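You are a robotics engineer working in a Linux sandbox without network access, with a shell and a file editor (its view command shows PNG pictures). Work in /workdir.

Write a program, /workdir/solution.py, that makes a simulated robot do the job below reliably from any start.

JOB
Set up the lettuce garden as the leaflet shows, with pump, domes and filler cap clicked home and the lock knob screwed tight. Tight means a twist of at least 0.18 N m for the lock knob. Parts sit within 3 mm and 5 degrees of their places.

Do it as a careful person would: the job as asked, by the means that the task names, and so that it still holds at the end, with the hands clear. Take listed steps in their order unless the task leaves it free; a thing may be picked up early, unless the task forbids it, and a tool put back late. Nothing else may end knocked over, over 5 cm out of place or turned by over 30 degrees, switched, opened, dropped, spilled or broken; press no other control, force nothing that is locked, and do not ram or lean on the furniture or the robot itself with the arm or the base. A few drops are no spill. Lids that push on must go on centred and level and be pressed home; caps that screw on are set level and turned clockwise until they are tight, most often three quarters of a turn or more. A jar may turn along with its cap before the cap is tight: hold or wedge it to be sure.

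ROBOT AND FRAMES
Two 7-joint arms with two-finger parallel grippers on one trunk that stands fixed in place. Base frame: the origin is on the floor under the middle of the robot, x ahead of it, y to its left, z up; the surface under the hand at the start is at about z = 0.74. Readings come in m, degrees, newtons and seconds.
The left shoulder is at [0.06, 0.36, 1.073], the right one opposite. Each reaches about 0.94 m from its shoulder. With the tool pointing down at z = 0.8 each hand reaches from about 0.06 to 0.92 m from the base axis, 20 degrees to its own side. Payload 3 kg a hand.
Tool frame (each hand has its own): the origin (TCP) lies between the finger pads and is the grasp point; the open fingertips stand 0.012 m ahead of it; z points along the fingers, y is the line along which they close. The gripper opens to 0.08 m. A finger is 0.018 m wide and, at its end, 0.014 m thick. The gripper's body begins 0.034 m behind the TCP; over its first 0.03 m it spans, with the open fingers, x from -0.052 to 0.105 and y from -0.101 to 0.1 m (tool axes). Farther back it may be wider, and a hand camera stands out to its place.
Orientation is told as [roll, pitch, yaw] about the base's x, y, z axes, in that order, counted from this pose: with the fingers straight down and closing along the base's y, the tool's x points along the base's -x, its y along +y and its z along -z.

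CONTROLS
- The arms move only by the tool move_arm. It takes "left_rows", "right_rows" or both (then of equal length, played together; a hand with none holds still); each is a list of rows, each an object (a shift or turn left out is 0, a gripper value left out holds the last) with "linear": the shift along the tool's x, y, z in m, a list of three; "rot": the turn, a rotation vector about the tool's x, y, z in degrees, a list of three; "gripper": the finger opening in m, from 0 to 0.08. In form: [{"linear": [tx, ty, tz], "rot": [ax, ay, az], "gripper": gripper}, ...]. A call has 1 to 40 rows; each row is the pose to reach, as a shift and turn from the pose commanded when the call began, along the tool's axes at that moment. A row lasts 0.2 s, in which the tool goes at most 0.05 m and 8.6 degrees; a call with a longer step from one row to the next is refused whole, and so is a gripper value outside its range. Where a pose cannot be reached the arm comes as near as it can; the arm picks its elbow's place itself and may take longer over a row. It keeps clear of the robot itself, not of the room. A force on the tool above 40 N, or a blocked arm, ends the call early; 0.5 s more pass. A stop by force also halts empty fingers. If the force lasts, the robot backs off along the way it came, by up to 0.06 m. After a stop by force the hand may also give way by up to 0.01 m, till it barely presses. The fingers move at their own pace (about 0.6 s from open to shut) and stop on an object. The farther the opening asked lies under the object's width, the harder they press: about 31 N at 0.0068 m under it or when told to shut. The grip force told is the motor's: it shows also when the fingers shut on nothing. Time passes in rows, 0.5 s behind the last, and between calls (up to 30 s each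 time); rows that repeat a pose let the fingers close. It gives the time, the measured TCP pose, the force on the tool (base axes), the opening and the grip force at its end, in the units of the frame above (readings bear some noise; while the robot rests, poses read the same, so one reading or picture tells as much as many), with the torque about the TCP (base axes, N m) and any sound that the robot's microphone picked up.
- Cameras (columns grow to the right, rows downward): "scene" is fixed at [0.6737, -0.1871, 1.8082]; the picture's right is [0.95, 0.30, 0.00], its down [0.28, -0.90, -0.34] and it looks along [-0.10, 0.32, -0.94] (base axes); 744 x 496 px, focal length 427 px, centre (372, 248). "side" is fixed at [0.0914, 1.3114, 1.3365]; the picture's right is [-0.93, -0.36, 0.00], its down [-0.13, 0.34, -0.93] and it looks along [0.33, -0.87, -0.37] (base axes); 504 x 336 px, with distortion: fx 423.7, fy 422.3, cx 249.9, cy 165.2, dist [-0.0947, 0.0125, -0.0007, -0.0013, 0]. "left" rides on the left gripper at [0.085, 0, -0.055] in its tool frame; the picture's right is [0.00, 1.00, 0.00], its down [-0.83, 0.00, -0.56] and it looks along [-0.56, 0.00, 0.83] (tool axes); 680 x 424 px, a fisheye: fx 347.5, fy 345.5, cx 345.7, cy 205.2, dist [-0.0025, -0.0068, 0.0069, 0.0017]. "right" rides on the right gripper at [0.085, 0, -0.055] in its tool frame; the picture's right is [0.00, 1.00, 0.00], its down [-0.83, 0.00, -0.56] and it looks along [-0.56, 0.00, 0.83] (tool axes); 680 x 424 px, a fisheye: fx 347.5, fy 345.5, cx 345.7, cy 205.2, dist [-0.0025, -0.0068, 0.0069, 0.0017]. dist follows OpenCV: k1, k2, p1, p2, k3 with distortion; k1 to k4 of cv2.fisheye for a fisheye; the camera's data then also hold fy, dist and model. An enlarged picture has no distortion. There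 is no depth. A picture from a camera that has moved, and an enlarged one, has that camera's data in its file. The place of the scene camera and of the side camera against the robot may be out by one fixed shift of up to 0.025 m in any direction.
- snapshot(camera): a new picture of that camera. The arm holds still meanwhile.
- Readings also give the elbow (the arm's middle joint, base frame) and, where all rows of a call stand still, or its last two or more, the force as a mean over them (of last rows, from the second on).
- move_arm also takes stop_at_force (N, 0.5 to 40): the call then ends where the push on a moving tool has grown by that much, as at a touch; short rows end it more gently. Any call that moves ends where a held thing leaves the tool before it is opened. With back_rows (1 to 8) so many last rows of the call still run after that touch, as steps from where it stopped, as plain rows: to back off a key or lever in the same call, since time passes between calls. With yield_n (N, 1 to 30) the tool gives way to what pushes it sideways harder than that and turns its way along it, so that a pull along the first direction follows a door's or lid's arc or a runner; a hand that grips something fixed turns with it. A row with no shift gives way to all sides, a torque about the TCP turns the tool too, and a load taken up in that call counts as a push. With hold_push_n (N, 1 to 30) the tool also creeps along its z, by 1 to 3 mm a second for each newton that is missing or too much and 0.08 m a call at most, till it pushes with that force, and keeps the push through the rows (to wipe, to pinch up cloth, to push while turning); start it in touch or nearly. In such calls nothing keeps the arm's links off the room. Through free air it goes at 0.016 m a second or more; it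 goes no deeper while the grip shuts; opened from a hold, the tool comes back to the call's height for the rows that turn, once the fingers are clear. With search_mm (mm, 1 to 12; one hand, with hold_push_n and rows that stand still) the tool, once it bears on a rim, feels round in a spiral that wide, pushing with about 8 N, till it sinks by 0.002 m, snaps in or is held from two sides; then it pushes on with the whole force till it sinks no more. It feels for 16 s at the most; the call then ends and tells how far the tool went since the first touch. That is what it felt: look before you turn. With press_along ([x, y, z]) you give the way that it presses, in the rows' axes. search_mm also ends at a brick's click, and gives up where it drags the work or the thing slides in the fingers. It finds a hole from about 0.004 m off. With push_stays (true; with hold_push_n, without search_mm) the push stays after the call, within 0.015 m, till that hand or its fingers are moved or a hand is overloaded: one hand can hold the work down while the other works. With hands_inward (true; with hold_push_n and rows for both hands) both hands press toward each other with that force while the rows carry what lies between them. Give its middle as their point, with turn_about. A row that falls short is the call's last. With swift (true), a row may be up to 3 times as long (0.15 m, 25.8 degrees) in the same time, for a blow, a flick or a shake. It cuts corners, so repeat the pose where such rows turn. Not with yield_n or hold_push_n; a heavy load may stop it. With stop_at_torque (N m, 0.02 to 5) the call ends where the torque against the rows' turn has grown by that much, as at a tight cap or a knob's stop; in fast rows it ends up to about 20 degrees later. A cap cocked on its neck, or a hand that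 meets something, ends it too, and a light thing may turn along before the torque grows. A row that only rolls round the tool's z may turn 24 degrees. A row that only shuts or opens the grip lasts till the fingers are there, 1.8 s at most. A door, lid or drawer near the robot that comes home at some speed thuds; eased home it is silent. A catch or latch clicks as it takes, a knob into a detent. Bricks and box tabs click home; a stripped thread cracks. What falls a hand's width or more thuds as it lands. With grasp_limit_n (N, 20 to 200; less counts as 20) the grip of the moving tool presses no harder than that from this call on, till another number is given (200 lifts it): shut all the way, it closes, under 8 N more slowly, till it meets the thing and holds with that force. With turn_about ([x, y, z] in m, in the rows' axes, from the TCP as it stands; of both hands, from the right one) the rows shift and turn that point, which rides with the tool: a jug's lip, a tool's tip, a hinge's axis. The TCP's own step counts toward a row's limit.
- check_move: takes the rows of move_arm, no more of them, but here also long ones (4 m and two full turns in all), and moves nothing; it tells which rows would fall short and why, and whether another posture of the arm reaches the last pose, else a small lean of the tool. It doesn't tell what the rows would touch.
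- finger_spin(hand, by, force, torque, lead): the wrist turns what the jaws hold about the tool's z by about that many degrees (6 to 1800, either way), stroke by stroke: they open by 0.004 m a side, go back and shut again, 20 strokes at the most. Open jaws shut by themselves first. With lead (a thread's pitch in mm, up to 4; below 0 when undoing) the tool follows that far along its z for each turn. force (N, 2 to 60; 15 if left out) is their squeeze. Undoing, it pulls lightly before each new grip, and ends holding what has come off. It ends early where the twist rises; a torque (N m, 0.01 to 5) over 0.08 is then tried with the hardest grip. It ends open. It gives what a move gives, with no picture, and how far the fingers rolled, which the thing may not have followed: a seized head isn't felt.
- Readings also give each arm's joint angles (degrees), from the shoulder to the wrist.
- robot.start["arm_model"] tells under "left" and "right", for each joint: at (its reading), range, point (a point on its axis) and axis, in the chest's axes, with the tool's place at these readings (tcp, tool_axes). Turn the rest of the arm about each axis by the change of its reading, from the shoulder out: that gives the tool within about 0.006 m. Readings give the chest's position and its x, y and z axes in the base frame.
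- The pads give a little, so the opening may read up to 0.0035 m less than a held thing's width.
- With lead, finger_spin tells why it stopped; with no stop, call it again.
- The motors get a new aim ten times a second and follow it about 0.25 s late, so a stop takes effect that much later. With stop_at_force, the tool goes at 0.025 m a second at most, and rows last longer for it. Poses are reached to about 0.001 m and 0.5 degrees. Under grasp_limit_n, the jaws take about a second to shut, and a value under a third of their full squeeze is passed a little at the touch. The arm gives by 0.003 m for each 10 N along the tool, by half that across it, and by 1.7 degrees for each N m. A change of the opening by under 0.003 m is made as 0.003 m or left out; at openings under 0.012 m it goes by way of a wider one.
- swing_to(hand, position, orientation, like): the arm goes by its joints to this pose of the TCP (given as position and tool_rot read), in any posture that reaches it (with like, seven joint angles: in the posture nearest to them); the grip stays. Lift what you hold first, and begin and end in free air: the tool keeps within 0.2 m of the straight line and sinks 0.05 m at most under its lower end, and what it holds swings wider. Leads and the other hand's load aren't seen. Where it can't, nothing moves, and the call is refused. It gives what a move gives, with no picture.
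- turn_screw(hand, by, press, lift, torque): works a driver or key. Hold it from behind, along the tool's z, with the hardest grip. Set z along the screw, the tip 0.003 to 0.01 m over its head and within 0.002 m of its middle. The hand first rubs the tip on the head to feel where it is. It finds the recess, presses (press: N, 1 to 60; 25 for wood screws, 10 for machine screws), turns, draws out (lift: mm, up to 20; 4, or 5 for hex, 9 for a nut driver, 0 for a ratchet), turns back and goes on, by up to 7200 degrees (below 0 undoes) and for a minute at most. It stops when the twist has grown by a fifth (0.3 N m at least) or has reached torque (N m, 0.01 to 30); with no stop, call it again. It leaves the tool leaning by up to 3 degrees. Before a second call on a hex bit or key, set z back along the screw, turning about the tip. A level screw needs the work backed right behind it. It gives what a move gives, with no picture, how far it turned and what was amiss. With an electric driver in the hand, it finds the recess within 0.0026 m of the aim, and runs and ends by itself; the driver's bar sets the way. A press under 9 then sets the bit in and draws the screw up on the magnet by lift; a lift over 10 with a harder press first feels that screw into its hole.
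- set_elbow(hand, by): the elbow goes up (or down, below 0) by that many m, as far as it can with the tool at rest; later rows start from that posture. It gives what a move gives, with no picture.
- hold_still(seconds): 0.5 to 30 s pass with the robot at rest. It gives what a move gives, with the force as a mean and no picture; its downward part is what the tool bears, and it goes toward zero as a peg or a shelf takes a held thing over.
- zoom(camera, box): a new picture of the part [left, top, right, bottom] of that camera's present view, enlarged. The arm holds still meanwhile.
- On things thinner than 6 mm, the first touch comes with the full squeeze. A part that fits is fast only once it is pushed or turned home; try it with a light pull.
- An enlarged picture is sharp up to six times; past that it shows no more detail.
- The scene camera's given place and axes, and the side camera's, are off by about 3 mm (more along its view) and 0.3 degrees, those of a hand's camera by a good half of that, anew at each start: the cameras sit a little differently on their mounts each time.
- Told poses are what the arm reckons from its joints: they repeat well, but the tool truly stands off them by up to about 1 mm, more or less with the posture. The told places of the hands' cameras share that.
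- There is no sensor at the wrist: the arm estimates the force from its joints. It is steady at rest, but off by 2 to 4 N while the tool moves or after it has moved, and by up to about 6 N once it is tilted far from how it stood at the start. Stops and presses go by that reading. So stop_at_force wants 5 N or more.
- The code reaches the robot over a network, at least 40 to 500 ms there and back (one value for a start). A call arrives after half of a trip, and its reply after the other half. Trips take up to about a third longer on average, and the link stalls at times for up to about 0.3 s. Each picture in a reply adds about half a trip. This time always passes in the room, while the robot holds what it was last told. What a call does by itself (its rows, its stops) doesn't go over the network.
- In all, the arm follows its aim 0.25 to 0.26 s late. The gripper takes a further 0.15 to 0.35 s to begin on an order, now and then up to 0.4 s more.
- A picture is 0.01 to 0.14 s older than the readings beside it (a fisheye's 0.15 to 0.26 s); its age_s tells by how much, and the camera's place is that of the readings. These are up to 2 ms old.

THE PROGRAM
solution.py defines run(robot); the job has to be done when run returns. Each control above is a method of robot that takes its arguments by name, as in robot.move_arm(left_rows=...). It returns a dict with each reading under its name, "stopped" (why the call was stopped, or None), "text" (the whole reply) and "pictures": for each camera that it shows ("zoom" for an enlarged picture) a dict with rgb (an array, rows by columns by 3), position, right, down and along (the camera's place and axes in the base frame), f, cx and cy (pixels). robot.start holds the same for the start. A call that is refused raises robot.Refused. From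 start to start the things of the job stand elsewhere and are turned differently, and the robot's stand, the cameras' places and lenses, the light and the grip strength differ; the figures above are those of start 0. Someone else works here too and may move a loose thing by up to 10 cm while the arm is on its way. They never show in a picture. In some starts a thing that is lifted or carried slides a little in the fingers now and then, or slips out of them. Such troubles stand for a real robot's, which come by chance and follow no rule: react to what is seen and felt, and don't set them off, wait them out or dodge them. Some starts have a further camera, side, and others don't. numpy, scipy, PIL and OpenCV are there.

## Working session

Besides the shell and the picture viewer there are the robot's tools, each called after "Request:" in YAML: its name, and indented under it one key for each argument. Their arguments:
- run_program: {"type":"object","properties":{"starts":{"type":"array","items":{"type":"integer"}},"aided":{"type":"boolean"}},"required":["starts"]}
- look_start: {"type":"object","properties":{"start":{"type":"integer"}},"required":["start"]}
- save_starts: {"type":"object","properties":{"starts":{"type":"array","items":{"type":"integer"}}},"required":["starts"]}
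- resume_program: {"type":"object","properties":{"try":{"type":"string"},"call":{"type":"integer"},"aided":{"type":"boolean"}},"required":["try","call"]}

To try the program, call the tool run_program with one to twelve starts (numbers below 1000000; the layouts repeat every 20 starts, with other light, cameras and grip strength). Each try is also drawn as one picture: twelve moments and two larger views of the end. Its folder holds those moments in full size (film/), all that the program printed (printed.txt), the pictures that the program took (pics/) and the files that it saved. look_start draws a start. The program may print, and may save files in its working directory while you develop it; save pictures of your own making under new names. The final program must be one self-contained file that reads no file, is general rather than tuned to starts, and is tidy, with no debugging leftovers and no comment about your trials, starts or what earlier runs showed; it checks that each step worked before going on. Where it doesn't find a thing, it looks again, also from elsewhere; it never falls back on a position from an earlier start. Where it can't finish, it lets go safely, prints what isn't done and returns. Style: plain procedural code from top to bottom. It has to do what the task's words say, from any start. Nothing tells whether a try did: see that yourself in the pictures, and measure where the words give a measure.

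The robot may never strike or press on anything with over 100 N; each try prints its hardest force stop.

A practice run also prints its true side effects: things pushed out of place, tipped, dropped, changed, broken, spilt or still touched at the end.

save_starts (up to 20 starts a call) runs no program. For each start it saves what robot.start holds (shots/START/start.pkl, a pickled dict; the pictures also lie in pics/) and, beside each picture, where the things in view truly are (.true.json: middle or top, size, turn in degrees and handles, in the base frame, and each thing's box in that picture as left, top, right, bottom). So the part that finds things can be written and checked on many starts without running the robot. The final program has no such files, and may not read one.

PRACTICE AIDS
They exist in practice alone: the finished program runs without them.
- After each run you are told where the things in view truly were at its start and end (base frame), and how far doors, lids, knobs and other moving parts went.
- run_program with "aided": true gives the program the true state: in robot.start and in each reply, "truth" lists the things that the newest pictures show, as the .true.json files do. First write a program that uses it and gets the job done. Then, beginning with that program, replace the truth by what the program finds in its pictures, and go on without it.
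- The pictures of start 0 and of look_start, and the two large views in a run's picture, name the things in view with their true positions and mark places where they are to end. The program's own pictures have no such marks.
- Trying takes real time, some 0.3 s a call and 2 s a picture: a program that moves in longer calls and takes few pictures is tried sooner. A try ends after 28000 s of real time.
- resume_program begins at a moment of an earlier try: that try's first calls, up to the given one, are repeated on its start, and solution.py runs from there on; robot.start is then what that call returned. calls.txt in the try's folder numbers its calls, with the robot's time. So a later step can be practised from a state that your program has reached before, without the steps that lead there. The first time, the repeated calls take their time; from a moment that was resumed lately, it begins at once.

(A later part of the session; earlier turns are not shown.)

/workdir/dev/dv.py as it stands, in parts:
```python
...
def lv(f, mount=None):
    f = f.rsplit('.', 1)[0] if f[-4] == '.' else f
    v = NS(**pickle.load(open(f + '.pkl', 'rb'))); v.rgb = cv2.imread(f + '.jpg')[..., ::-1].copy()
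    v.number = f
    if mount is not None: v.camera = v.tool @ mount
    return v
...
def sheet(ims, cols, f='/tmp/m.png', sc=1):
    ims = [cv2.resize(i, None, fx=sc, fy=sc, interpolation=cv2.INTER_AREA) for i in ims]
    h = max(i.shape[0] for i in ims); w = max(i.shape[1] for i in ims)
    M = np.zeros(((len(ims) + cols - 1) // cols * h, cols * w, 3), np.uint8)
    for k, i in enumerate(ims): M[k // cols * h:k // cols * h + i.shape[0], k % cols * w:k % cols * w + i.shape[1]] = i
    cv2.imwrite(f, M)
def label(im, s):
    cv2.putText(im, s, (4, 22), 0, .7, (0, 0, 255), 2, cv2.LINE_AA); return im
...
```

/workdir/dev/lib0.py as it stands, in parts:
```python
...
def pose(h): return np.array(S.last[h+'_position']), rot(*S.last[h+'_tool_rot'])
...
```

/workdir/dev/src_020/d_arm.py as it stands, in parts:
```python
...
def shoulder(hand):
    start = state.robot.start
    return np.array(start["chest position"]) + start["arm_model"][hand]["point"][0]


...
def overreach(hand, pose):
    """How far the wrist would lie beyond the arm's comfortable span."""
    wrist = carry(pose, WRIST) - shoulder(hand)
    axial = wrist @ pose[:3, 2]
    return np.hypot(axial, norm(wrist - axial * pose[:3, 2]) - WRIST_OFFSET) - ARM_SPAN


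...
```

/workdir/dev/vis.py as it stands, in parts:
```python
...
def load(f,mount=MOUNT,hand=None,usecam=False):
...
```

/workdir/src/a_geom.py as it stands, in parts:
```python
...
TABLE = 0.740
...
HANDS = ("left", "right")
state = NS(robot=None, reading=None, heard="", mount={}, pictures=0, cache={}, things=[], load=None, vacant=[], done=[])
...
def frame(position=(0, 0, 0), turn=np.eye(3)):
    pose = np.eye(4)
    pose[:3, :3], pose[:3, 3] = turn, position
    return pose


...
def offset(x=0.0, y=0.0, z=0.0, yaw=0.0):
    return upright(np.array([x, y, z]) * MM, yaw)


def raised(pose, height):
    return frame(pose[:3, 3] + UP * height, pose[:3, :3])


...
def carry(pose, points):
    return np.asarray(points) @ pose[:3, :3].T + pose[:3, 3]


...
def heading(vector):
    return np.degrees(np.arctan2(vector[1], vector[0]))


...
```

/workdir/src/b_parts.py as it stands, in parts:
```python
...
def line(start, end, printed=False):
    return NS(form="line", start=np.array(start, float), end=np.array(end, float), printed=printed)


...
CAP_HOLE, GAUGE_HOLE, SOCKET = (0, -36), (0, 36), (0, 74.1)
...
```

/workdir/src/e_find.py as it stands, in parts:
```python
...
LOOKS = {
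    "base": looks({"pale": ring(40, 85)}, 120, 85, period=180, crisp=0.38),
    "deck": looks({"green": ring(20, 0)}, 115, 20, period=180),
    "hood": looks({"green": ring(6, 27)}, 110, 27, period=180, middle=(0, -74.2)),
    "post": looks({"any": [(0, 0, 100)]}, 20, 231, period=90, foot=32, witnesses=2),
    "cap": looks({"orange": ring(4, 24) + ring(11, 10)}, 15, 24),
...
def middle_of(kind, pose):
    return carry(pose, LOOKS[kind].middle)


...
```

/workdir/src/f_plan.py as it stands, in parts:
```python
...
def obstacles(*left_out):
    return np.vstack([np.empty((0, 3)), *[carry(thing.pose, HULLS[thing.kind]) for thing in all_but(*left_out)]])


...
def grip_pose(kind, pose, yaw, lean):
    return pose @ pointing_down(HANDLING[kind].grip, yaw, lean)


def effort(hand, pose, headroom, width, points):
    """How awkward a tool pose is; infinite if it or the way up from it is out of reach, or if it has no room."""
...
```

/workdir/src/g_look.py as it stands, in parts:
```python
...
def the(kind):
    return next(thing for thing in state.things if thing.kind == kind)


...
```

```bash
cd /workdir && ls runs | tail -8; grep -n 'post' runs/022_start68/log.txt | cut -c1-200 | head -20; n=$(grep -n 'gripped post' runs/022_start68/log.txt | head -1 | cut -d: -f1); sed -n "$((n-2)),$((n+16))p" runs/022_start68/log.txt | cut -c1-330
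```

```text
021_start72
021_start78
022_start68
022_start73
022_start74
022_start75
022_start76
022_start77
23:#46 v12 c64 survey {} base:0.67 deck:0.91 hood:0.96 post:0.64 cap:0.84 gauge:0.76 knob:0.74 pump:0.77 basket:0.81 basket:0.79 basket:0.78 basket:0.77 plug:0.79 plug:0.75 plug:0.70 plug:0.59 dome:0.
474:#564 v121 c110 way post hand=right yaw=0 lean=0 turn=270 effort=25.1
478:#569 v122 c110 sight post 0.795 0.795 [ 1.05 -0.86 -0.13] err [-0.2 -0.3 -0.1] yaw 0 tilt 0
481:#573 v123 c110 again post 0.77 0.767 [ 0.08  0.16 -0.15] [ 0.11 -0.09 -0.05] err [-0.1 -0.2 -0.2] yaw 0 tilt 0
484:#575 v123 c110 gripped post 0.0173 [ 0.47  0.09 -0.46]
489:#581 v124 c111 hold SLID post 0.135 0.325 [ 9.38 -0.12 -5.22] [ 0.14  2.48 -0.05] err -
490:#581 v124 c111 TROUBLE post the post has left the fingers
522:#644 v140 c148 survey {'post': 1} base:0.67 deck:0.91 cap:0.84 gauge:0.76 pump:0.77 basket:0.81 basket:0.79 basket:0.78 basket:0.77 plug:0.79 plug:0.75 plug:0.70 plug:0.59 dome:0.76 dome:0.73 dome
537:#674 v148 c175 survey {'post': 1} base:0.67 deck:0.91 cap:0.84 gauge:0.76 pump:0.77 basket:0.81 basket:0.79 basket:0.78 basket:0.77 plug:0.79 plug:0.75 plug:0.70 plug:0.59 dome:0.76 dome:0.73 dome
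552:#704 v156 c209 survey {'post': 1} base:0.67 deck:0.91 cap:0.84 gauge:0.76 pump:0.77 basket:0.81 basket:0.79 basket:0.78 basket:0.77 plug:0.79 plug:0.75 plug:0.70 plug:0.59 dome:0.76 dome:0.73 dome
   .574 t=864.7 move_arm {'right_rows': 6, 'stop_at_force': 6} p=[0.7414, -0.3654, 0.9423] r=[0.2, -0.1, 8.2] F=[-0.3, -0.1, 0.2] M=[0.09, -0.29, 0.01] w=0.0316 g=0.1 E=[0.2921, -0.3622, 1.3029] J=[0, 31, 0, 95, 0, 55, -9] STOP=None | 
   .575 t=865.9 move_arm {'right_rows': 1, 'grasp_limit_n': 60} p=[0.7414, -0.3653, 0.9425] r=[0.3, -0.1, 8.2] F=[-0.4, 0.0, 0.4] M=[0.1, -0.3, -0.01] w=0.0173 g=37.7 E=[0.2921, -0.3622, 1.3029] J=[0, 31, 0, 95, 0, 55, -9] STOP=None | 
#575 v123 c110 gripped post 0.0173 [ 0.47  0.09 -0.46]
   .576 t=867.8 move_arm {'right_rows': 6} p=[0.7413, -0.3654, 0.9865] r=[0.2, -0.1, 8.2] F=[0.2, -1.9, -0.1] M=[0.12, -0.13, -0.15] w=0.0041 g=37.2 E=[0.28, -0.3609, 1.315] J=[0, 28, 0, 92, 0, 60, -9] STOP=None | 
   .577 t=869.4 move_arm {'right_rows': 5} p=[0.7404, -0.3652, 1.0888] r=[0.3, 0.0, 8.2] F=[1.3, 0.7, -0.4] M=[-0.04, 0.22, -0.04] w=0.0041 g=36.7 E=[0.2611, -0.3611, 1.33] J=[0, 23, 0, 84, 0, 73, -9] STOP=None | 
   .578 t=872.2 swing_to {'hand': 'right', 'position': [0.5306371855236959, 0.052287176505778556, 1.0886345757308702], 'like': [41.23190225951659, 12.866835774632875, 0.0, 99.06160304713747, 0.0, 68.07156117822967, 44.715884839549176], 'orientation': [0.0, 0.0, -3.4839825800326025]} p=[0.5315, 0.052, 1.0886] r=[-0.1, -0.1, -3.2]
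   .579 t=873.1 move_arm {'right_rows': 1} p=[0.531, 0.0535, 1.0597] r=[0.6, -0.2, -3.7] F=[-0.9, 0.4, 22.3] M=[-0.18, -0.2, -0.08] w=0.0048 g=37.1 E=[0.1781, -0.258, 1.36] J=[40, 14, 1, 102, 0, 64, 45] STOP=None | 
#581 v124 c111 hold SLID post 0.135 0.325 [ 9.38 -0.12 -5.22] [ 0.14  2.48 -0.05] err -
#581 v124 c111 TROUBLE post the post has left the fingers
   .582 t=875.4 move_arm {'left_rows': 1} p=[0.3795, 0.4197, 1.1303] r=[-0.2, 0.1, -0.1] F=[-1.4, -0.1, 0.9] M=[-0.01, -0.28, -0.1] w=0.0796 g=0.2 E=[-0.092, 0.3341, 1.3611] J=[-10, -43, 0, 148, 0, 75, -10] STOP=None | 
   .583 t=877.5 move_arm {'right_rows': 1} p=[0.5304, 0.0531, 1.0598] r=[0.5, -0.4, -3.7] F=[-0.4, 1.0, 1.2] M=[-0.18, -0.27, -0.06] w=0.0187 g=0.0 E=[0.177, -0.259, 1.361] J=[40, 14, 1, 102, 0, 63, 45] STOP=None | 
   .584 t=881.1 move_arm {'right_rows': 11, 'stop_at_force': 20} p=[0.5306, 0.0526, 1.1183] r=[0.1, -0.2, -3.7] F=[-0.2, 0.9, -0.9] M=[-0.08, 0.06, -0.12] w=0.0187 g=0.1 E=[0.171, -0.264, 1.365] J=[40, 12, 2, 96, 0, 72, 45] STOP=None | heard: thud
   .585 t=881.9 move_arm {'right_rows': 1} p=[0.5306, 0.0524, 1.1296] r=[0.1, -0.2, -3.7] F=[-0.3, 1.9, 0.0] M=[-0.11, 0.05, -0.03] w=0.0187 g=0.0 E=[0.17, -0.2649, 1.365] J=[40, 12, 2, 94, 0, 74, 45] STOP=None | 
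   .586 t=884.3 swing_to {'hand': 'right', 'position': [0.38, -0.38, 1.13], 'like': [-3.559608285273471, -43.87980503492997, 0.0, 149.01144014055532, 0.0, 74.86836489437466, -3.559608285273471], 'orientation': [0.0, 0.0, 0.0]} p=[0.3806, -0.3804, 1.1294] r=[0.0, -0.1, -0.1] F=[1.6, 0.0, 0.5] M=[0.05, 0.04, -0.12] w=0.0187 g=0.1 
   .587 t=885.7 move_arm {'right_rows': 1} p=[0.38, -0.3797, 1.1302] r=[0.0, -0.2, -0.1] F=[1.5, 0.0, 0.4] M=[0.15, -0.01, -0.08] w=0.0799 g=0.1 E=[-0.1, -0.3509, 1.3579] J=[-3, -44, 0, 149, 0, 75, -3] STOP=None | 
   .588 t=888.6 swing_to {'hand': 'left', 'position': [0.5232896640247998, 0.05477014784652682, 1.1302], 'like': [30.730850338530846, 6.771573962597756, 0.0, 102.0522830002185, 0.0, 71.17614303718376, 30.730850338530846], 'orientation': [0.0, 14.000000000000007, 0.0]} p=[0.5238, 0.055, 1.1301] r=[-0.2, 14.1, -0.1] F=[0.0, -0.1, 
   .591 t=892.0 swing_to {'hand': 'left', 'position': [0.41614548365241877, 0.12138261934159106, 1.1301], 'like': [33.986079996352544, -26.28969320432114, 0.0, 136.6470442700067, 0.0, 69.64264893431444, 3.9860799963525437], 'orientation': [-3.1805546814635168e-15, -4.999999999999981, -30.0]} p=[0.4162, 0.1219, 1.1306] r=[0.0, -5
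   .592 t=893.0 move_arm {'left_rows': 1} p=[0.4161, 0.1217, 1.1051] r=[-0.1, -4.9, -29.9] F=[0.0, -0.2, 1.2] M=[-0.02, -0.02, 0.11] w=0.0796 g=0.0 E=[0.0031, 0.3809, 1.394] J=[28, -25, 6, 140, 3, 60, 2] STOP=None | 
   .595 t=899.8 move_arm {'left_rows': 1} p=[0.4159, 0.1222, 1.1233] r=[0.0, -5.0, -29.9] F=[0.0, -0.5, -1.0] M=[0.12, -0.06, 0.15] w=0.0796 g=0.1 E=[-0.001, 0.3829, 1.393] J=[28, -26, 6, 138, 3, 62, 2] STOP=None | 
```

```bash
cd /workdir && grep -v '^   \.' runs/022_start77/log.txt | cut -c1-200 | head -32; echo; grep -v '^   \.' runs/022_start74/log.txt | tail -40 | cut -c1-200
```

```text
#46 v12 c59 survey {} base:0.64 deck:0.94 hood:0.97 post:0.71 cap:0.90 gauge:0.75 knob:0.76 pump:0.85 basket:0.87 basket:0.86 basket:0.84 basket:0.84 plug:0.74 plug:0.71 plug:0.66 plug:0.60 dome:0.76 
#46 v12 c59 way pump hand=left yaw=225 lean=0 turn=-180 effort=50.4
#67 v17 c60 calibrated left 0.832 [-0.01 -1.79 -1.07] err [-0.8  0.3 -0.2] yaw -0 tilt 0
#79 v20 c62 pinned base 0.626 [-0.75  1.86 -0.65] err [-0.7  0.5 -0.7] yaw 0 tilt 0
#83 v21 c63 sight pump 0.884 0.884 [ 1.73 -1.97 -0.7 ] err [-0.3  0.2 -0.7] yaw -0 tilt 0
#87 v22 c63 again pump 0.873 0.708 [-0.01  0.02  0.06] [-0.07 -0.3   0.12] err [-0.3  0.2 -0.7] yaw -0 tilt 0
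#89 v22 c63 gripped pump 0.0072 [-0.31 -0.3   0.48]
#95 v23 c63 hold kept pump 0.913 0.929 [ 0.01  0.23 -0.8 ] [ 0.49  0.1  -0.23] err [-0.8  0.2  0. ] yaw 0 tilt 0
#99 v25 c64 host base 0.698 0.698 0.698 [-0.11 -0.42  0.14] 0.0351 err [-0.8  0.1  0.1] yaw 0 tilt 0
#102 v25 c64 entry pump  [ 0.6  -0.05  3.98]
#103 v25 c64 press pump 25 [ 0.5  -0.35  0.68] heard: snap
#105 v25 c64 way deck hand=left yaw=270 lean=0 turn=0 effort=29.1
#118 v28 c66 pinned base 0.628 [ 0.44  0.45 -0.64] err [-0.4  0.6 -0.6] yaw 0 tilt 0
#122 v29 c67 sight deck 0.828 0.828 [ 0.11 -0.07  0.08] err [-0.6  0.3 -0.1] yaw -0 tilt 0
#126 v30 c67 again deck 0.937 0.827 [ 0.   -0.07  0.41] [-0.02 -0.05  0.03] err [-0.6  0.2  0.3] yaw -0 tilt 0
#128 v30 c67 gripped deck 0.0437 [ 0.36  0.3  -0.73]
#133 v31 c67 hold kept deck 0.928 0.93 [-0.06 -0.02  0.43] [-0.11 -0.28 -0.12] err [-0.6 -0.4  0.8] yaw 0 tilt 1
#135 v32 c68 host base 0.951 0.951 0.951 [-0.12 -0.5   0.  ] 0.0125 err [-0.5  0.1  0. ] yaw 0 tilt 0
#138 v33 c68 hold kept deck 0.943 0.944 [-0.01  0.01  0.04] [ 0.01 -0.04 -0.01] err [-0.7  0.2  0.5] yaw 0 tilt 0
#140 v34 c68 host base 0.749 0.637 0.749 [-2.97 -0.85 -0.  ] 0.022 err [-3.5 -0.8 -0. ] yaw 0 tilt 0
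#143 v34 c68 entry deck STOPPED [-0.08 -0.32  5.67]
#144 v34 c68 search deck [-3.38 -0.22 -7.73]
#145 v34 c68 press deck 8 [ 1.   -0.3  -9.73] 
#151 v36 c69 placed deck 0.212 [3.89 0.47 0.31] 0.215 False err -
#164 v39 c71 REPLACED deck 0.268 [ 4.28  4.54 -1.5 ] 0.457 False err -
#164 v39 c71 way cap hand=right yaw=15 lean=0 turn=75 effort=38.9
#185 v44 c72 calibrated right 0.136 [-2.52 -0.79  3.38] err -
#185 v44 c72 TROUBLE cap the deck is not where it was
#206 v48 c81 TROUBLE cap the garden was not found
#223 v52 c89 TROUBLE cap the garden was not found
#240 v56 c97 TROUBLE cap the garden was not found
#257 v60 c104 TROUBLE cap the garden was not found

#587 v128 c96 again dome 0.723 0.73 [-0.17 -0.07  0.25] [ 0.16 -0.1  -0.01] err -
#589 v128 c96 gripped dome 0.0351 [ 0.24  0.35 -0.56]
#595 v129 c96 hold kept dome 0.793 0.777 [-0.86  0.06  0.43] [ 0.1   0.62 -0.  ] err -
#597 v130 c97 host basket 0.786 0.786 0.786 [ 0.51  0.24 -0.23] 0.00314 err [-0.3  0.1 -0.2] yaw 0 tilt 0
#600 v130 c97 entry dome  [-0.13 -0.01  1.47]
#601 v130 c97 press dome 20 [1.07 0.29 0.07] heard: snap
#603 v130 c97 way post hand=right yaw=180 lean=33 turn=90 effort=61.6
#608 v131 c97 sight post 0.773 0.773 [-3.11  5.15  0.1 ] err [-0.5  0.4  0.1] yaw 0 tilt 0
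#612 v132 c97 again post 0.735 0.256 [-0.31  0.38 -0.24] [-0.23  0.08 -0.23] err [-0.8  0.7 -0.2] yaw 0 tilt 0
#614 v132 c97 gripped post 0.0175 [ 0.41 -0.04 -0.35]
#619 v133 c97 hold kept post 0.76 0.809 [-0.84  0.1  -0.06] [-0.15 -0.   -0.05] err [ 0.3 -0.6  0. ] yaw 0 tilt 0
#623 v135 c97 guide deck 0.843 [0.22 0.01 1.06] err [-0.2  0.5  1.1] yaw -0 tilt 0
#623 v135 c98 host base 0.721 0.721 0.721 [-1.71  0.73 -0.02] 0.133 err [-0.9  0.  -0. ] yaw -0 tilt 0
#626 v135 c98 entry post  [-0.12  0.32 54.1 ]
#627 v135 c98 slide post  [-0.32 -0.48  0.3 ]
#628 v135 c98 press post 10 [-0.12  0.42 -0.7 ] 
#634 v137 c99 placed post 0.282 [ 1.8  -1.52  9.77] 0.21 True err [-0.7  0.1 -0.2] yaw -0 tilt 0
#647 v140 c101 REPLACED post 0.809 [ 0.46  0.34 -0.05] 0.0712 False err [-0.7  0.1 -0.2] yaw -0 tilt 0
#647 v140 c101 way hood hand=right yaw=270 lean=10 turn=0 effort=45.1
#651 v141 c101 sight hood 0.995 0.995 [-0.63  2.62 -0.02] err [-0.2  0.1  0.1] yaw 0 tilt 0
#655 v142 c101 again hood 0.92 0.918 [0.03 0.   0.31] [-0.01  0.01  0.04] err [-0.2  0.1  0.4] yaw -0 tilt 0
#657 v142 c101 gripped hood 0.0217 [-0.14  0.38 -0.27]
#662 v143 c102 hold kept hood 0.926 0.927 [ 0.1   0.06 -0.13] [-0.27  0.1  -0.04] err [-0.3 -0.8  0.9] yaw -1 tilt 0
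#664 v144 c102 host post 0 0 0 [0. 0. 0.] 0 err [-0.7  0.1  0. ] yaw -0 tilt 0
#664 v144 c102 TROUBLE hood the post is not where it was
#676 v146 c104 seek deck 2 0.545 [ 0.64 -0.05  0.63] err [-1.2  1.2  1.7] yaw -0 tilt 0
#682 v147 c104 hold SLID hood 0.28 0.925 [-0.29  0.04  4.84] [ 0.24 -1.16  0.14] err [ 0.  -0.8  1.8] yaw -0 tilt 2
#684 v148 c105 host post 0.613 0.613 0.411 [-0.44  0.29  0.  ] 0.0125 err [-0.4  0.9  0. ] yaw -0 tilt 0
#687 v148 c105 entry hood  [-0.19 -0.29 24.58]
#688 v148 c105 slide hood  [-0.09 -0.29  0.88]
#689 v148 c105 press hood 8 [ 0.61  0.51 -3.22] 
#695 v150 c110 placed hood 0.897 [-1.15  0.34  0.94] 3.67 False err [ 2.  -1.1  7. ] yaw -0 tilt 3
#695 v150 c111 TROUBLE knob no hand reaches both the knob and its place
#698 v150 c111 TROUBLE knob no hand reaches both the knob and its place
#701 v150 c112 TROUBLE knob no hand reaches both the knob and its place
#703 v150 c113 TROUBLE knob no hand reaches both the knob and its place
#705 v150 c114 TROUBLE knob no hand reaches both the knob and its place
#707 v150 c115 TROUBLE knob no hand reaches both the knob and its place
#709 v150 c116 TROUBLE knob no hand reaches both the knob and its place
#713 v150 c116 real 662 calls 713
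```

```bash
cd /workdir && ls dev shots | tr '\n' ' '; echo; cat dev/dv.py | head -60; cat dev/t_pin.py; grep -h ' press ' runs/02[012]_start*/log.txt | grep -v '^   \.' | awk '{k=$5; s=$0; gsub(/.*\[/,"",s); gsub(/\].*/,"",s); n=split(s,a," "); v[k]=v[k]" "a[n]} END{for(k in v) print k, v[k]}' | python3 -c "
import sys,numpy as np
for l in sys.stdin:
    w=l.split(); a=np.array(w[1:],float); print(w[0],len(a),np.percentile(a,[0,5,50,95,100]).round(1))"
```

```text
dev: cal1.py cal2.py cal3.pkl cal3.py cal4.py cal5.py dv.py ed.py g_work_old.py holdstat.py hook.py lib0.py m_aided.py m_run.py m_survey.py m_torque.py mk.sh mont.py rep.py src_013 src_019 src_020 t_all.sh t_host.py t_hunt.py t_insp.py t_pin.py t_plan.py t_stock.py t_stock2.py trace.py vis.py  shots: 0 1 10 11 12 13 14 15 16 17 18 19 2 3 4 5 6 7 8 9 
"""dev helpers: loads the src modules"""
import glob, pickle, sys, os, time
for _f in sorted(glob.glob('/workdir/src/[a-z]_*.py')): exec(compile(open(_f).read(), _f, 'exec'))
np.set_printoptions(precision=2, suppress=True, linewidth=190)
def lv(f, mount=None):
    f = f.rsplit('.', 1)[0] if f[-4] == '.' else f
    v = NS(**pickle.load(open(f + '.pkl', 'rb'))); v.rgb = cv2.imread(f + '.jpg')[..., ::-1].copy()
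    v.number = f
    if mount is not None: v.camera = v.tool @ mount
    return v
def oldv(f, mount):
    d = pickle.load(open(f, 'rb')); pic = d['pic']; L = d['last']
    hand = min(('left', 'right'), key=lambda h: norm(np.array(L[h + '_position']) - pic['position']))
    Rc = Rotation.from_matrix(np.array([pic['right'], pic['down'], pic['along']]).T).as_matrix()
    t = frame(L[hand + '_position'], Rc @ CAMERA[:3, :3].T)
    return NS(hand=hand, tool=t, camera=t @ mount[hand], opening=L[hand + '_grip_width'], rgb=pic['rgb'], f=pic['f'], centre=np.array([pic['cx'], pic['cy']]), name=f)
def proj(v, P):
    q = carry(inv(v.camera), P); return q[..., :2] / q[..., 2:] * v.f + v.centre
def rectify(v, O, ex, ey, xr, yr, k=8, grid=5, gamma=0.7):
    xs = np.arange(xr[0], xr[1], 1 / k); ys = np.arange(yr[1], yr[0], -1 / k)
    P = np.array(O) + (xs[None, :, None] * np.array(ex) + ys[:, None, None] * np.array(ey)) * MM
    uv = proj(v, P).astype(np.float32)
    im = cv2.remap(((v.rgb[..., ::-1] / 255.) ** gamma * 255).astype(np.uint8), uv[..., 0], uv[..., 1], cv2.INTER_CUBIC)
    ov = im.copy()
    for x in range(int(np.ceil(xr[0] / grid)) * grid, xr[1], grid):
        u = int((x - xr[0]) * k); cv2.line(ov, (u, 0), (u, 9999), (0, 255, 255) if x else (0, 0, 255), 1)
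        if x % (2 * grid) == 0: cv2.putText(im, str(x), (u + 1, 12), 0, .4, (0, 0, 255), 1, cv2.LINE_AA)
    for y in range(int(np.ceil(yr[0] / grid)) * grid, yr[1], grid):
        u = int((yr[1] - y) * k); cv2.line(ov, (0, u), (9999, u), (0, 255, 255) if y else (0, 0, 255), 1)
        if y % (2 * grid) == 0: cv2.putText(im, str(y), (0, u - 1), 0, .4, (0, 0, 255), 1, cv2.LINE_AA)
    return cv2.addWeighted(im, .75, ov, .25, 0)
def sheet(ims, cols, f='/tmp/m.png', sc=1):
    ims = [cv2.resize(i, None, fx=sc, fy=sc, interpolation=cv2.INTER_AREA) for i in ims]
    h = max(i.shape[0] for i in ims); w = max(i.shape[1] for i in ims)
    M = np.zeros(((len(ims) + cols - 1) // cols * h, cols * w, 3), np.uint8)
    for k, i in enumerate(ims): M[k // cols * h:k // cols * h + i.shape[0], k % cols * w:k % cols * w + i.shape[1]] = i
    cv2.imwrite(f, M)
def label(im, s):
    cv2.putText(im, s, (4, 22), 0, .7, (0, 0, 255), 2, cv2.LINE_AA); return im
def draw(v, items, im=None, col=(0, 0, 255), step=None):
    im = ((v.rgb[..., ::-1] / 255.) ** .75 * 255).astype(np.uint8).copy() if im is None else im
    for shape, T, others in items:
        P, D = visible_outline(v, shape, T, step or max(.5, 6 / pixels_per_mm(v, T[:3, 3])), others)
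        for p in project(v, carry(T, P)):
            if abs(p).max() < 5000: cv2.circle(im, (int(p[0] * 16), int(p[1] * 16)), 14, col, -1, cv2.LINE_AA, 4)
    return im
def truth_pose(t):
    n = t['name'].split()[-1]; c = np.array(t['centre']); T = upright([c[0], c[1], t['foot_top_z'][0]], t['yaw'])
    return n, T @ {'base': offset(0, -14.1), 'deck': offset(0, 0, 6), 'hood': offset(0, 51.2)}.get(n, np.eye(4))
def truth_all(tr):
    out = [truth_pose(t) for t in tr]
    H = [p for n, p in out if n == 'hood'][0]
    out += [('cap', H @ offset(143, -129)), ('knob', H @ offset(143, -67.5)), ('dome', H @ offset(54, -187)), ('dome', H @ offset(120, -187))]
    ds = [p for n, p in out if n == 'dome']
    if min(apart(p, H @ offset(-12, -187)) for p in ds) > 0.01: out.append(('dome', H @ offset(-12, -187)))
    res = []
    for n, p in out:
        if not any(n == m and apart(p, q) < 0.01 for m, q in res): res.append((n, p))
    return res
def shapefit(groups, make, q, iters=(2.5,1.5,1.0,.6,.5,.5), qs=3., verbose=True):
exec(open('/workdir/dev/dv.py').read())
verbose = len(sys.argv) == 2
for run in sys.argv[1:]:
    fs = sorted(glob.glob(run + '/*_glance.pkl'))
    V = [v for v in map(lv, fs[12:30]) if v.things and abs(v.radius - 0.142) < .012 and norm(v.aim[:2] - thing_in(v, 'base').pose[:2, 3]) < .03]
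    for views in (V[:3], V[3:6]):
        if len(views) < 3: continue
        state.things = views[0].things; base = the('base'); p0 = nominal(base)
        tp = [truth_pose(t)[1] for t in views[0].truth if 'base' in t['name']][0]
        def F(s, R=FINE): return fit(views, SHAPES['base'], s, [2, 2, .15, .03, .03, 1], hiding(base), R)
        def show(f): return '%.2f %s %.1f' % (f.quality, ((f.pose - tp)[:3, 3] / MM).round(1), heading((f.pose @ inv(tp))[:, 0]))
        t0 = time.time()
        fits = [F(frame([x * MM, y * MM, 0]) @ p0) for x in (-3, 0, 3) for y in (-3, 0, 3)]
        if verbose: print('\n'.join(map(show, fits)))
        best = max(fits, key=lambda f: f.quality); a = show(best)
        for _ in range(1):
            again = [F(nominal(NS(kind='base', pose=best.pose @ offset(x, y)))) for x in (-2.8, 0, 2.8) for y in (-2.8, 0, 2.8)]
            best = max(again, key=lambda f: f.quality)
        print(run[-11:], 'prior', ((p0 - tp)[:3, 3] / MM).round(1), '%.1f' % heading((p0 @ inv(tp))[:, 0]), '|', a, '|', show(best), '| truth start', show(F(tp)), ' 2nd', sorted(set(round(f.quality, 2) for f in again))[-2:], '%.0fs' % (time.time() - t0))
gauge 17 [-1.2 -0.8 -0.2  0.4  0.4]
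basket 68 [-1.1 -1.  -0.1  0.3  0.6]
cap 17 [-1.6 -1.4 -0.2  0.2  0.4]
pump 18 [-0.4 -0.2  0.2  0.7  0.7]
deck 19 [-9.7 -3.1 -0.1  1.1  3. ]
knob 14 [-0.7 -0.6  0.2  2.9  6.6]
hood 15 [-4.2 -3.5 -1.8 -0.1  0.4]
dome 68 [-3.7 -2.5  0.1  1.2  1.5]
post 16 [-1.3 -0.9  0.1  2.6  3.3]
```

```bash
cd /workdir && cat dev/t_plan.py; grep -h ' press deck' runs/02[012]_start*/log.txt | cut -c1-90; python3 - <<'E'
import json,glob
for s in (14,):
    for f in glob.glob(f'shots/{s}/pics/*scene.true.json'):
        d=json.load(open(f)); d=d if isinstance(d,list) else d.get('things',d)
        for t in d: print(t['name'],t['centre'],t['yaw'],t.get('size'))
E
```

```text
exec(open('/workdir/dev/dv.py').read())
import json
STEPS=[('pump',offset(0,0,4)),('deck',offset(0,0,85)),('cap',offset(*CAP_HOLE,78)),('gauge',offset(*GAUGE_HOLE,30))]+[(k,offset(*h,z)) for k,z in (('basket',45),('plug',54),('dome',97)) for h in BASKET_HOLES]+[('post',offset(*SOCKET,25)),('hood',offset(*SOCKET,225)),('knob',offset(*SOCKET,244))]
for s in range(20):
    st=pickle.load(open(f'shots/{s}/start.pkl','rb')); state.robot=NS(start=st)
    tr=[t for f in glob.glob(f'shots/{s}/pics/*.true.json') for t in json.load(open(f))['things']]
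    try: T=truth_all(tr)
    except Exception as e: print(s,'no truth',e); continue
    state.things=[NS(kind=k,pose=p,seat=None) for k,p in T]
    B=[t for t in state.things if t.kind=='base']
    if not B: print(s,'no base'); continue
    B=B[0].pose; out=[]; t0=time.time()
    for k,seat in STEPS:
        c=[t for t in state.things if t.kind==k and t.seat is None]
        if not c: out.append(k[:2]+'?'); continue
        ws=[(best_way(t,B@seat),t) for t in c]; ws=[x for x in ws if x[0]]
        if not ws: out.append(k+':NONE'); t=c[0]
        else:
            w,t=min(ws,key=lambda x:x[0].effort); out.append(f"{k[:2]}{w.hand[0].upper()}{w.lean or ''}/{w.effort:.0f}")
        t.pose=B@seat; t.seat=seat
    print(s,' '.join(out),'%.0fs'%(time.time()-t0),flush=True)
#120 v28 c59 press deck 8 [ 0.38 -0.29  0.41] 
#120 v28 c54 press deck 8 [-0.26 -0.18  0.05] 
#120 v28 c56 press deck 8 [ 0.68 -0.65 -0.18] 
#120 v28 c59 press deck 8 [ 0.35 -0.45  0.05] 
#120 v28 c54 press deck 8 [ 0.89 -0.13 -0.25] 
#120 v28 c53 press deck 8 [ 0.29 -0.4   0.51] 
#216 v48 c64 press deck 8 [ 0.7  -0.33 -0.21] 
#145 v34 c68 press deck 8 [ 0.5  -0.4   0.09] 
#145 v34 c66 press deck 8 [-1.    0.3  -2.36] 
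#144 v34 c53 press deck 8 [0.13 0.   0.34] 
#144 v34 c64 press deck 8 [ 0.41 -0.54 -0.5 ] 
#145 v34 c56 press deck 8 [0.4411, -0.2468, 0.9309] 
#145 v34 c74 press deck 8 [ 0.3  -0.3  -0.15] 
#144 v34 c70 press deck 8 [ 0.38 -0.58  0.18] 
#144 v34 c61 press deck 8 [0.77 0.02 3.03] 
#161 v38 c62 press deck 8 [ 0.62 -0.17 -0.21] 
#181 v41 c69 press deck 8 [ 0.1  -0.2  -0.12] 
#144 v34 c75 press deck 8 [ 0.41 -0.72 -0.19] 
#145 v34 c68 press deck 8 [ 1.   -0.3  -9.73] 
garden base [0.707, 0.1, 0.782] -99.0 [0.21, 0.148, 0.085]
grow deck [0.762, 0.415, 0.757] -90.0 [0.203, 0.113, 0.026]
water gauge [0.725, 0.275, 0.785] -90.0 [0.019, 0.019, 0.083]
grow basket [0.662, 0.487, 0.771] -90.0 [0.038, 0.036, 0.055]
seed plug [0.603, 0.487, 0.774] -90.0 [0.022, 0.022, 0.06]
grow basket [0.662, 0.419, 0.771] -90.0 [0.038, 0.036, 0.055]
seed plug [0.603, 0.419, 0.774] -90.0 [0.022, 0.022, 0.06]
grow basket [0.662, 0.351, 0.771] -90.0 [0.038, 0.036, 0.055]
seed plug [0.603, 0.351, 0.774] -90.0 [0.022, 0.022, 0.06]
grow basket [0.662, 0.283, 0.771] -90.0 [0.038, 0.036, 0.055]
seed plug [0.603, 0.283, 0.774] -90.0 [0.022, 0.022, 0.06]
lamp post [0.84, -0.329, 0.859] -80.0 [0.018, 0.018, 0.231]
lamp hood [0.769, -0.197, 0.757] -80.0 [0.2, 0.135, 0.027]
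water pump [0.79, 0.275, 0.768] -90.0 [0.036, 0.026, 0.048]
grow dome [0.561, -0.025, 0.758] 46.0 [0.036, 0.035, 0.036]
grow dome [0.633, -0.209, 0.762] -80.0 [0.036, 0.035, 0.036]
```

```bash
cd /workdir && cat > dev/t_ho.py <<'E'
exec(open('/workdir/dev/dv.py').read())
run=sys.argv[1]
state.robot=NS(start=pickle.load(open(run+'/start.pkl','rb')))
fs=sorted(glob.glob(run+'/v*.pkl'))
first=lv(fs[13]).things; last=lv(fs[-1]).things
state.things=last
for t in first: print(t.kind, middle_of(t.kind,t.pose).round(3))
knob=the('knob'); goal=the('hood').pose@offset(z=25); print('goal',goal[:3,3],'knob',knob.pose[:3,3])
for h in HANDS:
    pts=obstacles(knob)
    print(h,'goal',min(effort(h,grip_pose('knob',goal,y,0),.035,.037,pts) for y in range(0,360,15)), overreach(h,raised(grip_pose('knob',goal,0,0),.035)))
    for t in first:
        if not LOOKS[t.kind].foot and t.kind!='base':
            sp=frame(middle_of(t.kind,t.pose))
            print('  ',t.kind,sp[:2,3],[round(min(effort(h,grip_pose('knob',sp,y,l),.1,.044,pts) for y in range(0,360,15))) if min(effort(h,grip_pose('knob',sp,y,l),.1,.044,pts) for y in range(0,360,15))<1e9 else None for l in (0,12,24,33)])
E
OMP_NUM_THREADS=1 python dev/t_ho.py runs/022_start74
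```

```text
base [0.69 0.1  0.74]
deck [0.76 0.42 0.75]
hood [ 0.75 -0.2   0.74]
post [ 0.84 -0.33  0.74]
cap [ 0.72 -0.35  0.74]
gauge [0.72 0.28 0.74]
knob [ 0.78 -0.34  0.74]
pump [0.79 0.28 0.74]
basket [0.66 0.35 0.74]
basket [0.66 0.49 0.74]
basket [0.66 0.28 0.74]
basket [0.66 0.42 0.74]
plug [0.6  0.42 0.74]
plug [0.6  0.35 0.74]
plug [0.6  0.49 0.74]
plug [0.6  0.28 0.74]
dome [ 0.56 -0.03  0.74]
dome [ 0.66 -0.34  0.74]
dome [ 0.64 -0.28  0.74]
dome [ 0.63 -0.21  0.74]
goal [0.76 0.09 0.99] knob [ 0.78 -0.34  0.74]
left goal 15.993175354199021 -0.026786350921554458
   deck [0.76 0.42] [8, 8, 9, 8]
   hood [ 0.75 -0.2 ] [None, None, None, None]
   cap [ 0.72 -0.35] [None, None, None, None]
   knob [ 0.78 -0.34] [None, None, None, None]
   pump [0.79 0.28] [None, None, 12, 12]
   dome [ 0.56 -0.03] [None, 29, 19, 20]
   dome [ 0.65 -0.34] [None, None, None, None]
   dome [ 0.64 -0.28] [None, None, None, 27]
   dome [ 0.63 -0.21] [None, 24, 24, 25]
right goal inf 0.05746315361851495
   deck [0.76 0.42] [None, None, None, None]
   hood [ 0.75 -0.2 ] [11, 11, 12, 13]
   cap [ 0.72 -0.35] [6, 7, 7, 8]
   knob [ 0.78 -0.34] [7, 7, 8, 8]
   pump [0.79 0.28] [None, None, None, None]
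   dome [ 0.56 -0.03] [16, 18, 17, 18]
   dome [ 0.65 -0.34] [7, 7, 8, 8]
   dome [ 0.64 -0.28] [9, 9, 10, 10]
   dome [ 0.63 -0.21] [11, 11, 12, 12]
```

```bash
cd /workdir && cat > /tmp/top.py <<'E'
exec(open('/workdir/dev/dv.py').read())
ims=[]
for s in range(20):
    st=pickle.load(open(f'shots/{s}/start.pkl','rb')); p=st['pictures']['scene']
    cam=frame(p['position'],np.array([p['right'],p['down'],p['along']]).T)
    ys=np.arange(.7,-.7,-.0036); xs=np.arange(1.05,.2,-.0036)
    P=np.stack([xs[:,None]+0*ys, ys+0*xs[:,None], 0*xs[:,None]+0*ys+TABLE],-1)
    q=carry(inv(cam),P); uv=(q[...,:2]/q[...,2:]*p['f']+[p['cx'],p['cy']]).astype(np.float32)
    im=cv2.remap(p['rgb'][...,::-1].copy(),uv[...,0],uv[...,1],cv2.INTER_LINEAR)
    for x in (.3,.4,.5,.6): r=int((1.05-x)/.0036); cv2.line(im,(0,r),(25,r),(0,0,255),1)
    ims.append(label(im,str(s)))
sheet(ims,4)
E
python /tmp/top.py
```

```text
(no output)
```

View /tmp/m.png

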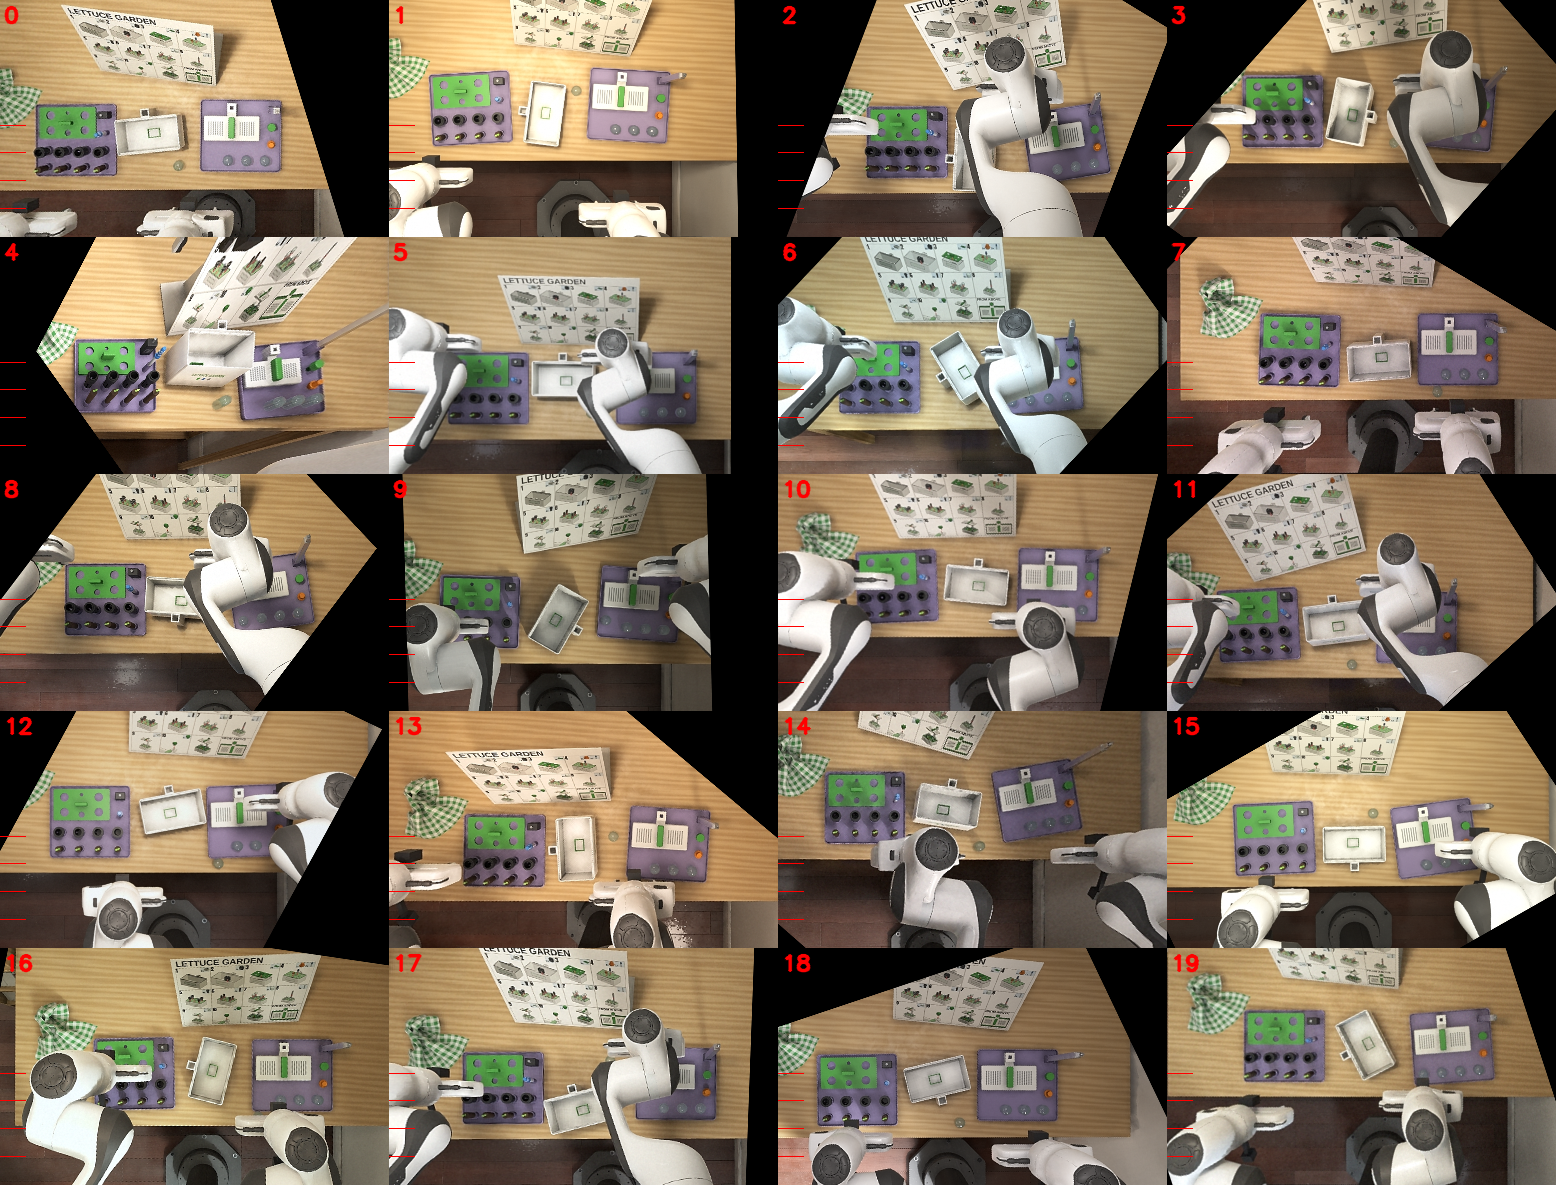

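```bash
cd /workdir && cat > /tmp/reach.py <<'E'
exec(open('/workdir/dev/dv.py').read())
import json
for s in range(20):
    st=pickle.load(open(f'shots/{s}/start.pkl','rb')); state.robot=NS(start=st)
    tr=[t for f in glob.glob(f'shots/{s}/pics/*.true.json') for t in json.load(open(f))['things']]
    B=[p for n,p in map(truth_pose,tr) if n=='base']
    if not B: print(s,'no base'); continue
    B=B[0]; g=raised(grip_pose('knob',B@offset(*SOCKET,250),0,0),.035)
    print(s,B[:2,3].round(3),round(heading(B[:,0])),'post',g[:2,3].round(3),[round(overreach(h,g)*1000) for h in HANDS], np.round(shoulder('left'),3))
E
python /tmp/reach.py
```

```text
0 [0.57 0.15] -84 post [0.65 0.16] [-140, 18] [0.06 0.36 1.07]
1 [0.64 0.14] -7 post [0.65 0.21] [-154, 54] [0.06 0.36 1.07]
2 [ 0.48 -0.02] -3 post [0.48 0.05] [-230, -169] [0.06 0.36 1.07]
3 [0.64 0.03] 169 post [ 0.62 -0.04] [-74, -114] [0.06 0.36 1.07]
4 [ 0.58 -0.01] -93 post [ 0.65 -0.01] [-68, -77] [0.06 0.36 1.07]
5 [0.53 0.06] -90 post [0.6  0.06] [-139, -81] [0.06 0.36 1.07]
6 [0.57 0.03] 31 post [0.53 0.09] [-216, -111] [0.06 0.36 1.07]
7 [ 0.62 -0.07] -86 post [ 0.7  -0.07] [-2, -63] [0.06 0.36 1.07]
8 [0.6  0.05] 86 post [0.53 0.05] [-197, -135] [0.06 0.36 1.07]
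9 [0.52 0.1 ] 150 post [0.49 0.04] [-221, -173] [0.06 0.36 1.07]
10 [ 0.65 -0.02] -95 post [ 0.72 -0.03] [-1, -25] [0.06 0.36 1.07]
11 [0.5  0.08] -83 post [0.57 0.09] [-179, -80] [0.06 0.36 1.07]
12 [0.68 0.1 ] -80 post [0.75 0.11] [-28, 68] [0.06 0.36 1.07]
13 [0.57 0.01] 3 post [0.57 0.08] [-180, -90] [0.06 0.36 1.07]
14 [0.69 0.1 ] -99 post [0.77 0.09] [-11, 69] [0.06 0.36 1.07]
15 [0.57 0.04] 91 post [0.5  0.04] [-210, -166] [0.06 0.36 1.07]
16 [ 0.62 -0.06] -14 post [0.64 0.01] [-92, -77] [0.06 0.36 1.07]
17 [ 0.47 -0.  ] -76 post [0.54 0.02] [-167, -148] [0.06 0.36 1.07]
18 [0.58 0.14] 103 post [0.51 0.12] [-247, -103] [0.06 0.36 1.07]
19 [ 0.71 -0.02] 27 post [0.68 0.05] [-73, -27] [0.06 0.36 1.07]
```

```bash
cd /workdir && grep -h 'seek' runs/0[12]*_start*/log.txt | grep -v '^   \.' | awk '{print $5}' | sort | uniq -c; grep -h 'leaves\|left the\|slip' runs/02*_start*/log.txt | grep '^   \.' | sed 's/.*w=/w=/; s/E=.*STOP/STOP/' | cut -c1-150 | head; grep -h 'search' runs/0[12]*_start*/log.txt | grep -v '^   \.' | cut -c1-80; grep -h 'search_mm' runs/02*_start*/log.txt | sed 's/.*STOP/STOP/' | cut -c1-260 | head -8
```

```text
      9 2
      1 basket
      2 cap
      3 deck
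      1 dome
      2 gauge
      1 hood
      1 plug
      1 post
      2 pump
w=0.0 g=25.8 STOP=stopped in row 5 (left hand): the held thing left the tool; the commanded pose is now the measured one | stopped in row 5 (left hand
w=0.0 g=24.1 STOP=stopped in row 5 (left hand): the held thing left the tool; the commanded pose is now the measured one | heard: thud / stopped in ro
w=0.0337 g=0.1 STOP=stopped in row 4 (left hand): the held thing left the tool; the commanded pose is now the measured one | stopped in row 4 (left ha
#407 v70 search knob [4.32 1.82 7.13]
#358 v61 search post [ 0.99  0.56 63.55]
#137 v25 search gauge [-1.81 -0.3  -0.18]
#67 v12 search deck [-3.07  0.76 -0.29]
#68 v12 search deck [-8.55  2.16 -1.82]
#66 v12 search deck [-3.33 -2.58 -0.51]
#137 v27 search gauge [-2.01 -0.67 -0.52]
#144 v34 c68 search deck [-1.01  1.16  0.19]
#144 v34 c66 search deck [-7.54  1.21 -1.86]
#103 v25 c52 search pump [-1.29  2.1   0.58]
#144 v34 c74 search deck [ 0.68 -0.56  0.05]
#180 v41 c69 search deck [-1.73 -0.49  0.38]
#144 v34 c68 search deck [-3.38 -0.22 -7.73]
STOP=stopped in row 8 (left hand): it sank and bears again, or is held from two sides; the commanded pose is now the measured one | the left tool went since the first touch: [-0.0017, 0.0019, -0.0003] / stopped in row 8 (left hand): it sank and bears again, or
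STOP=None | the left tool went since the first touch: [-0.0078, 0.0017, -0.0015]
STOP=stopped in row 8 (left hand): it sank and bears again, or is held from two sides; the commanded pose is now the measured one | the left tool went since the first touch: [-0.0016, 0.0022, -0.0081] / heard: snap / stopped in row 8 (left hand): it sank and b
STOP=stopped in row 8 (left hand): it sank and bears again, or is held from two sides; the commanded pose is now the measured one | the left tool went since the first touch: [-0.0005, 0.0001, -0.0053] / stopped in row 8 (left hand): it sank and bears again, or
STOP=stopped in row 8 (left hand): it sank and bears again, or is held from two sides; the commanded pose is now the measured one | the left tool went since the first touch: [-0.0024, 0.0003, -0.0045] / stopped in row 8 (left hand): it sank and bears again, or
STOP=stopped in row 8 (left hand): it sank and bears again, or is held from two sides; the commanded pose is now the measured one | the left tool went since the first touch: [-0.0035, 0.0003, -0.0128] / stopped in row 8 (left hand): it sank and bears again, or
```

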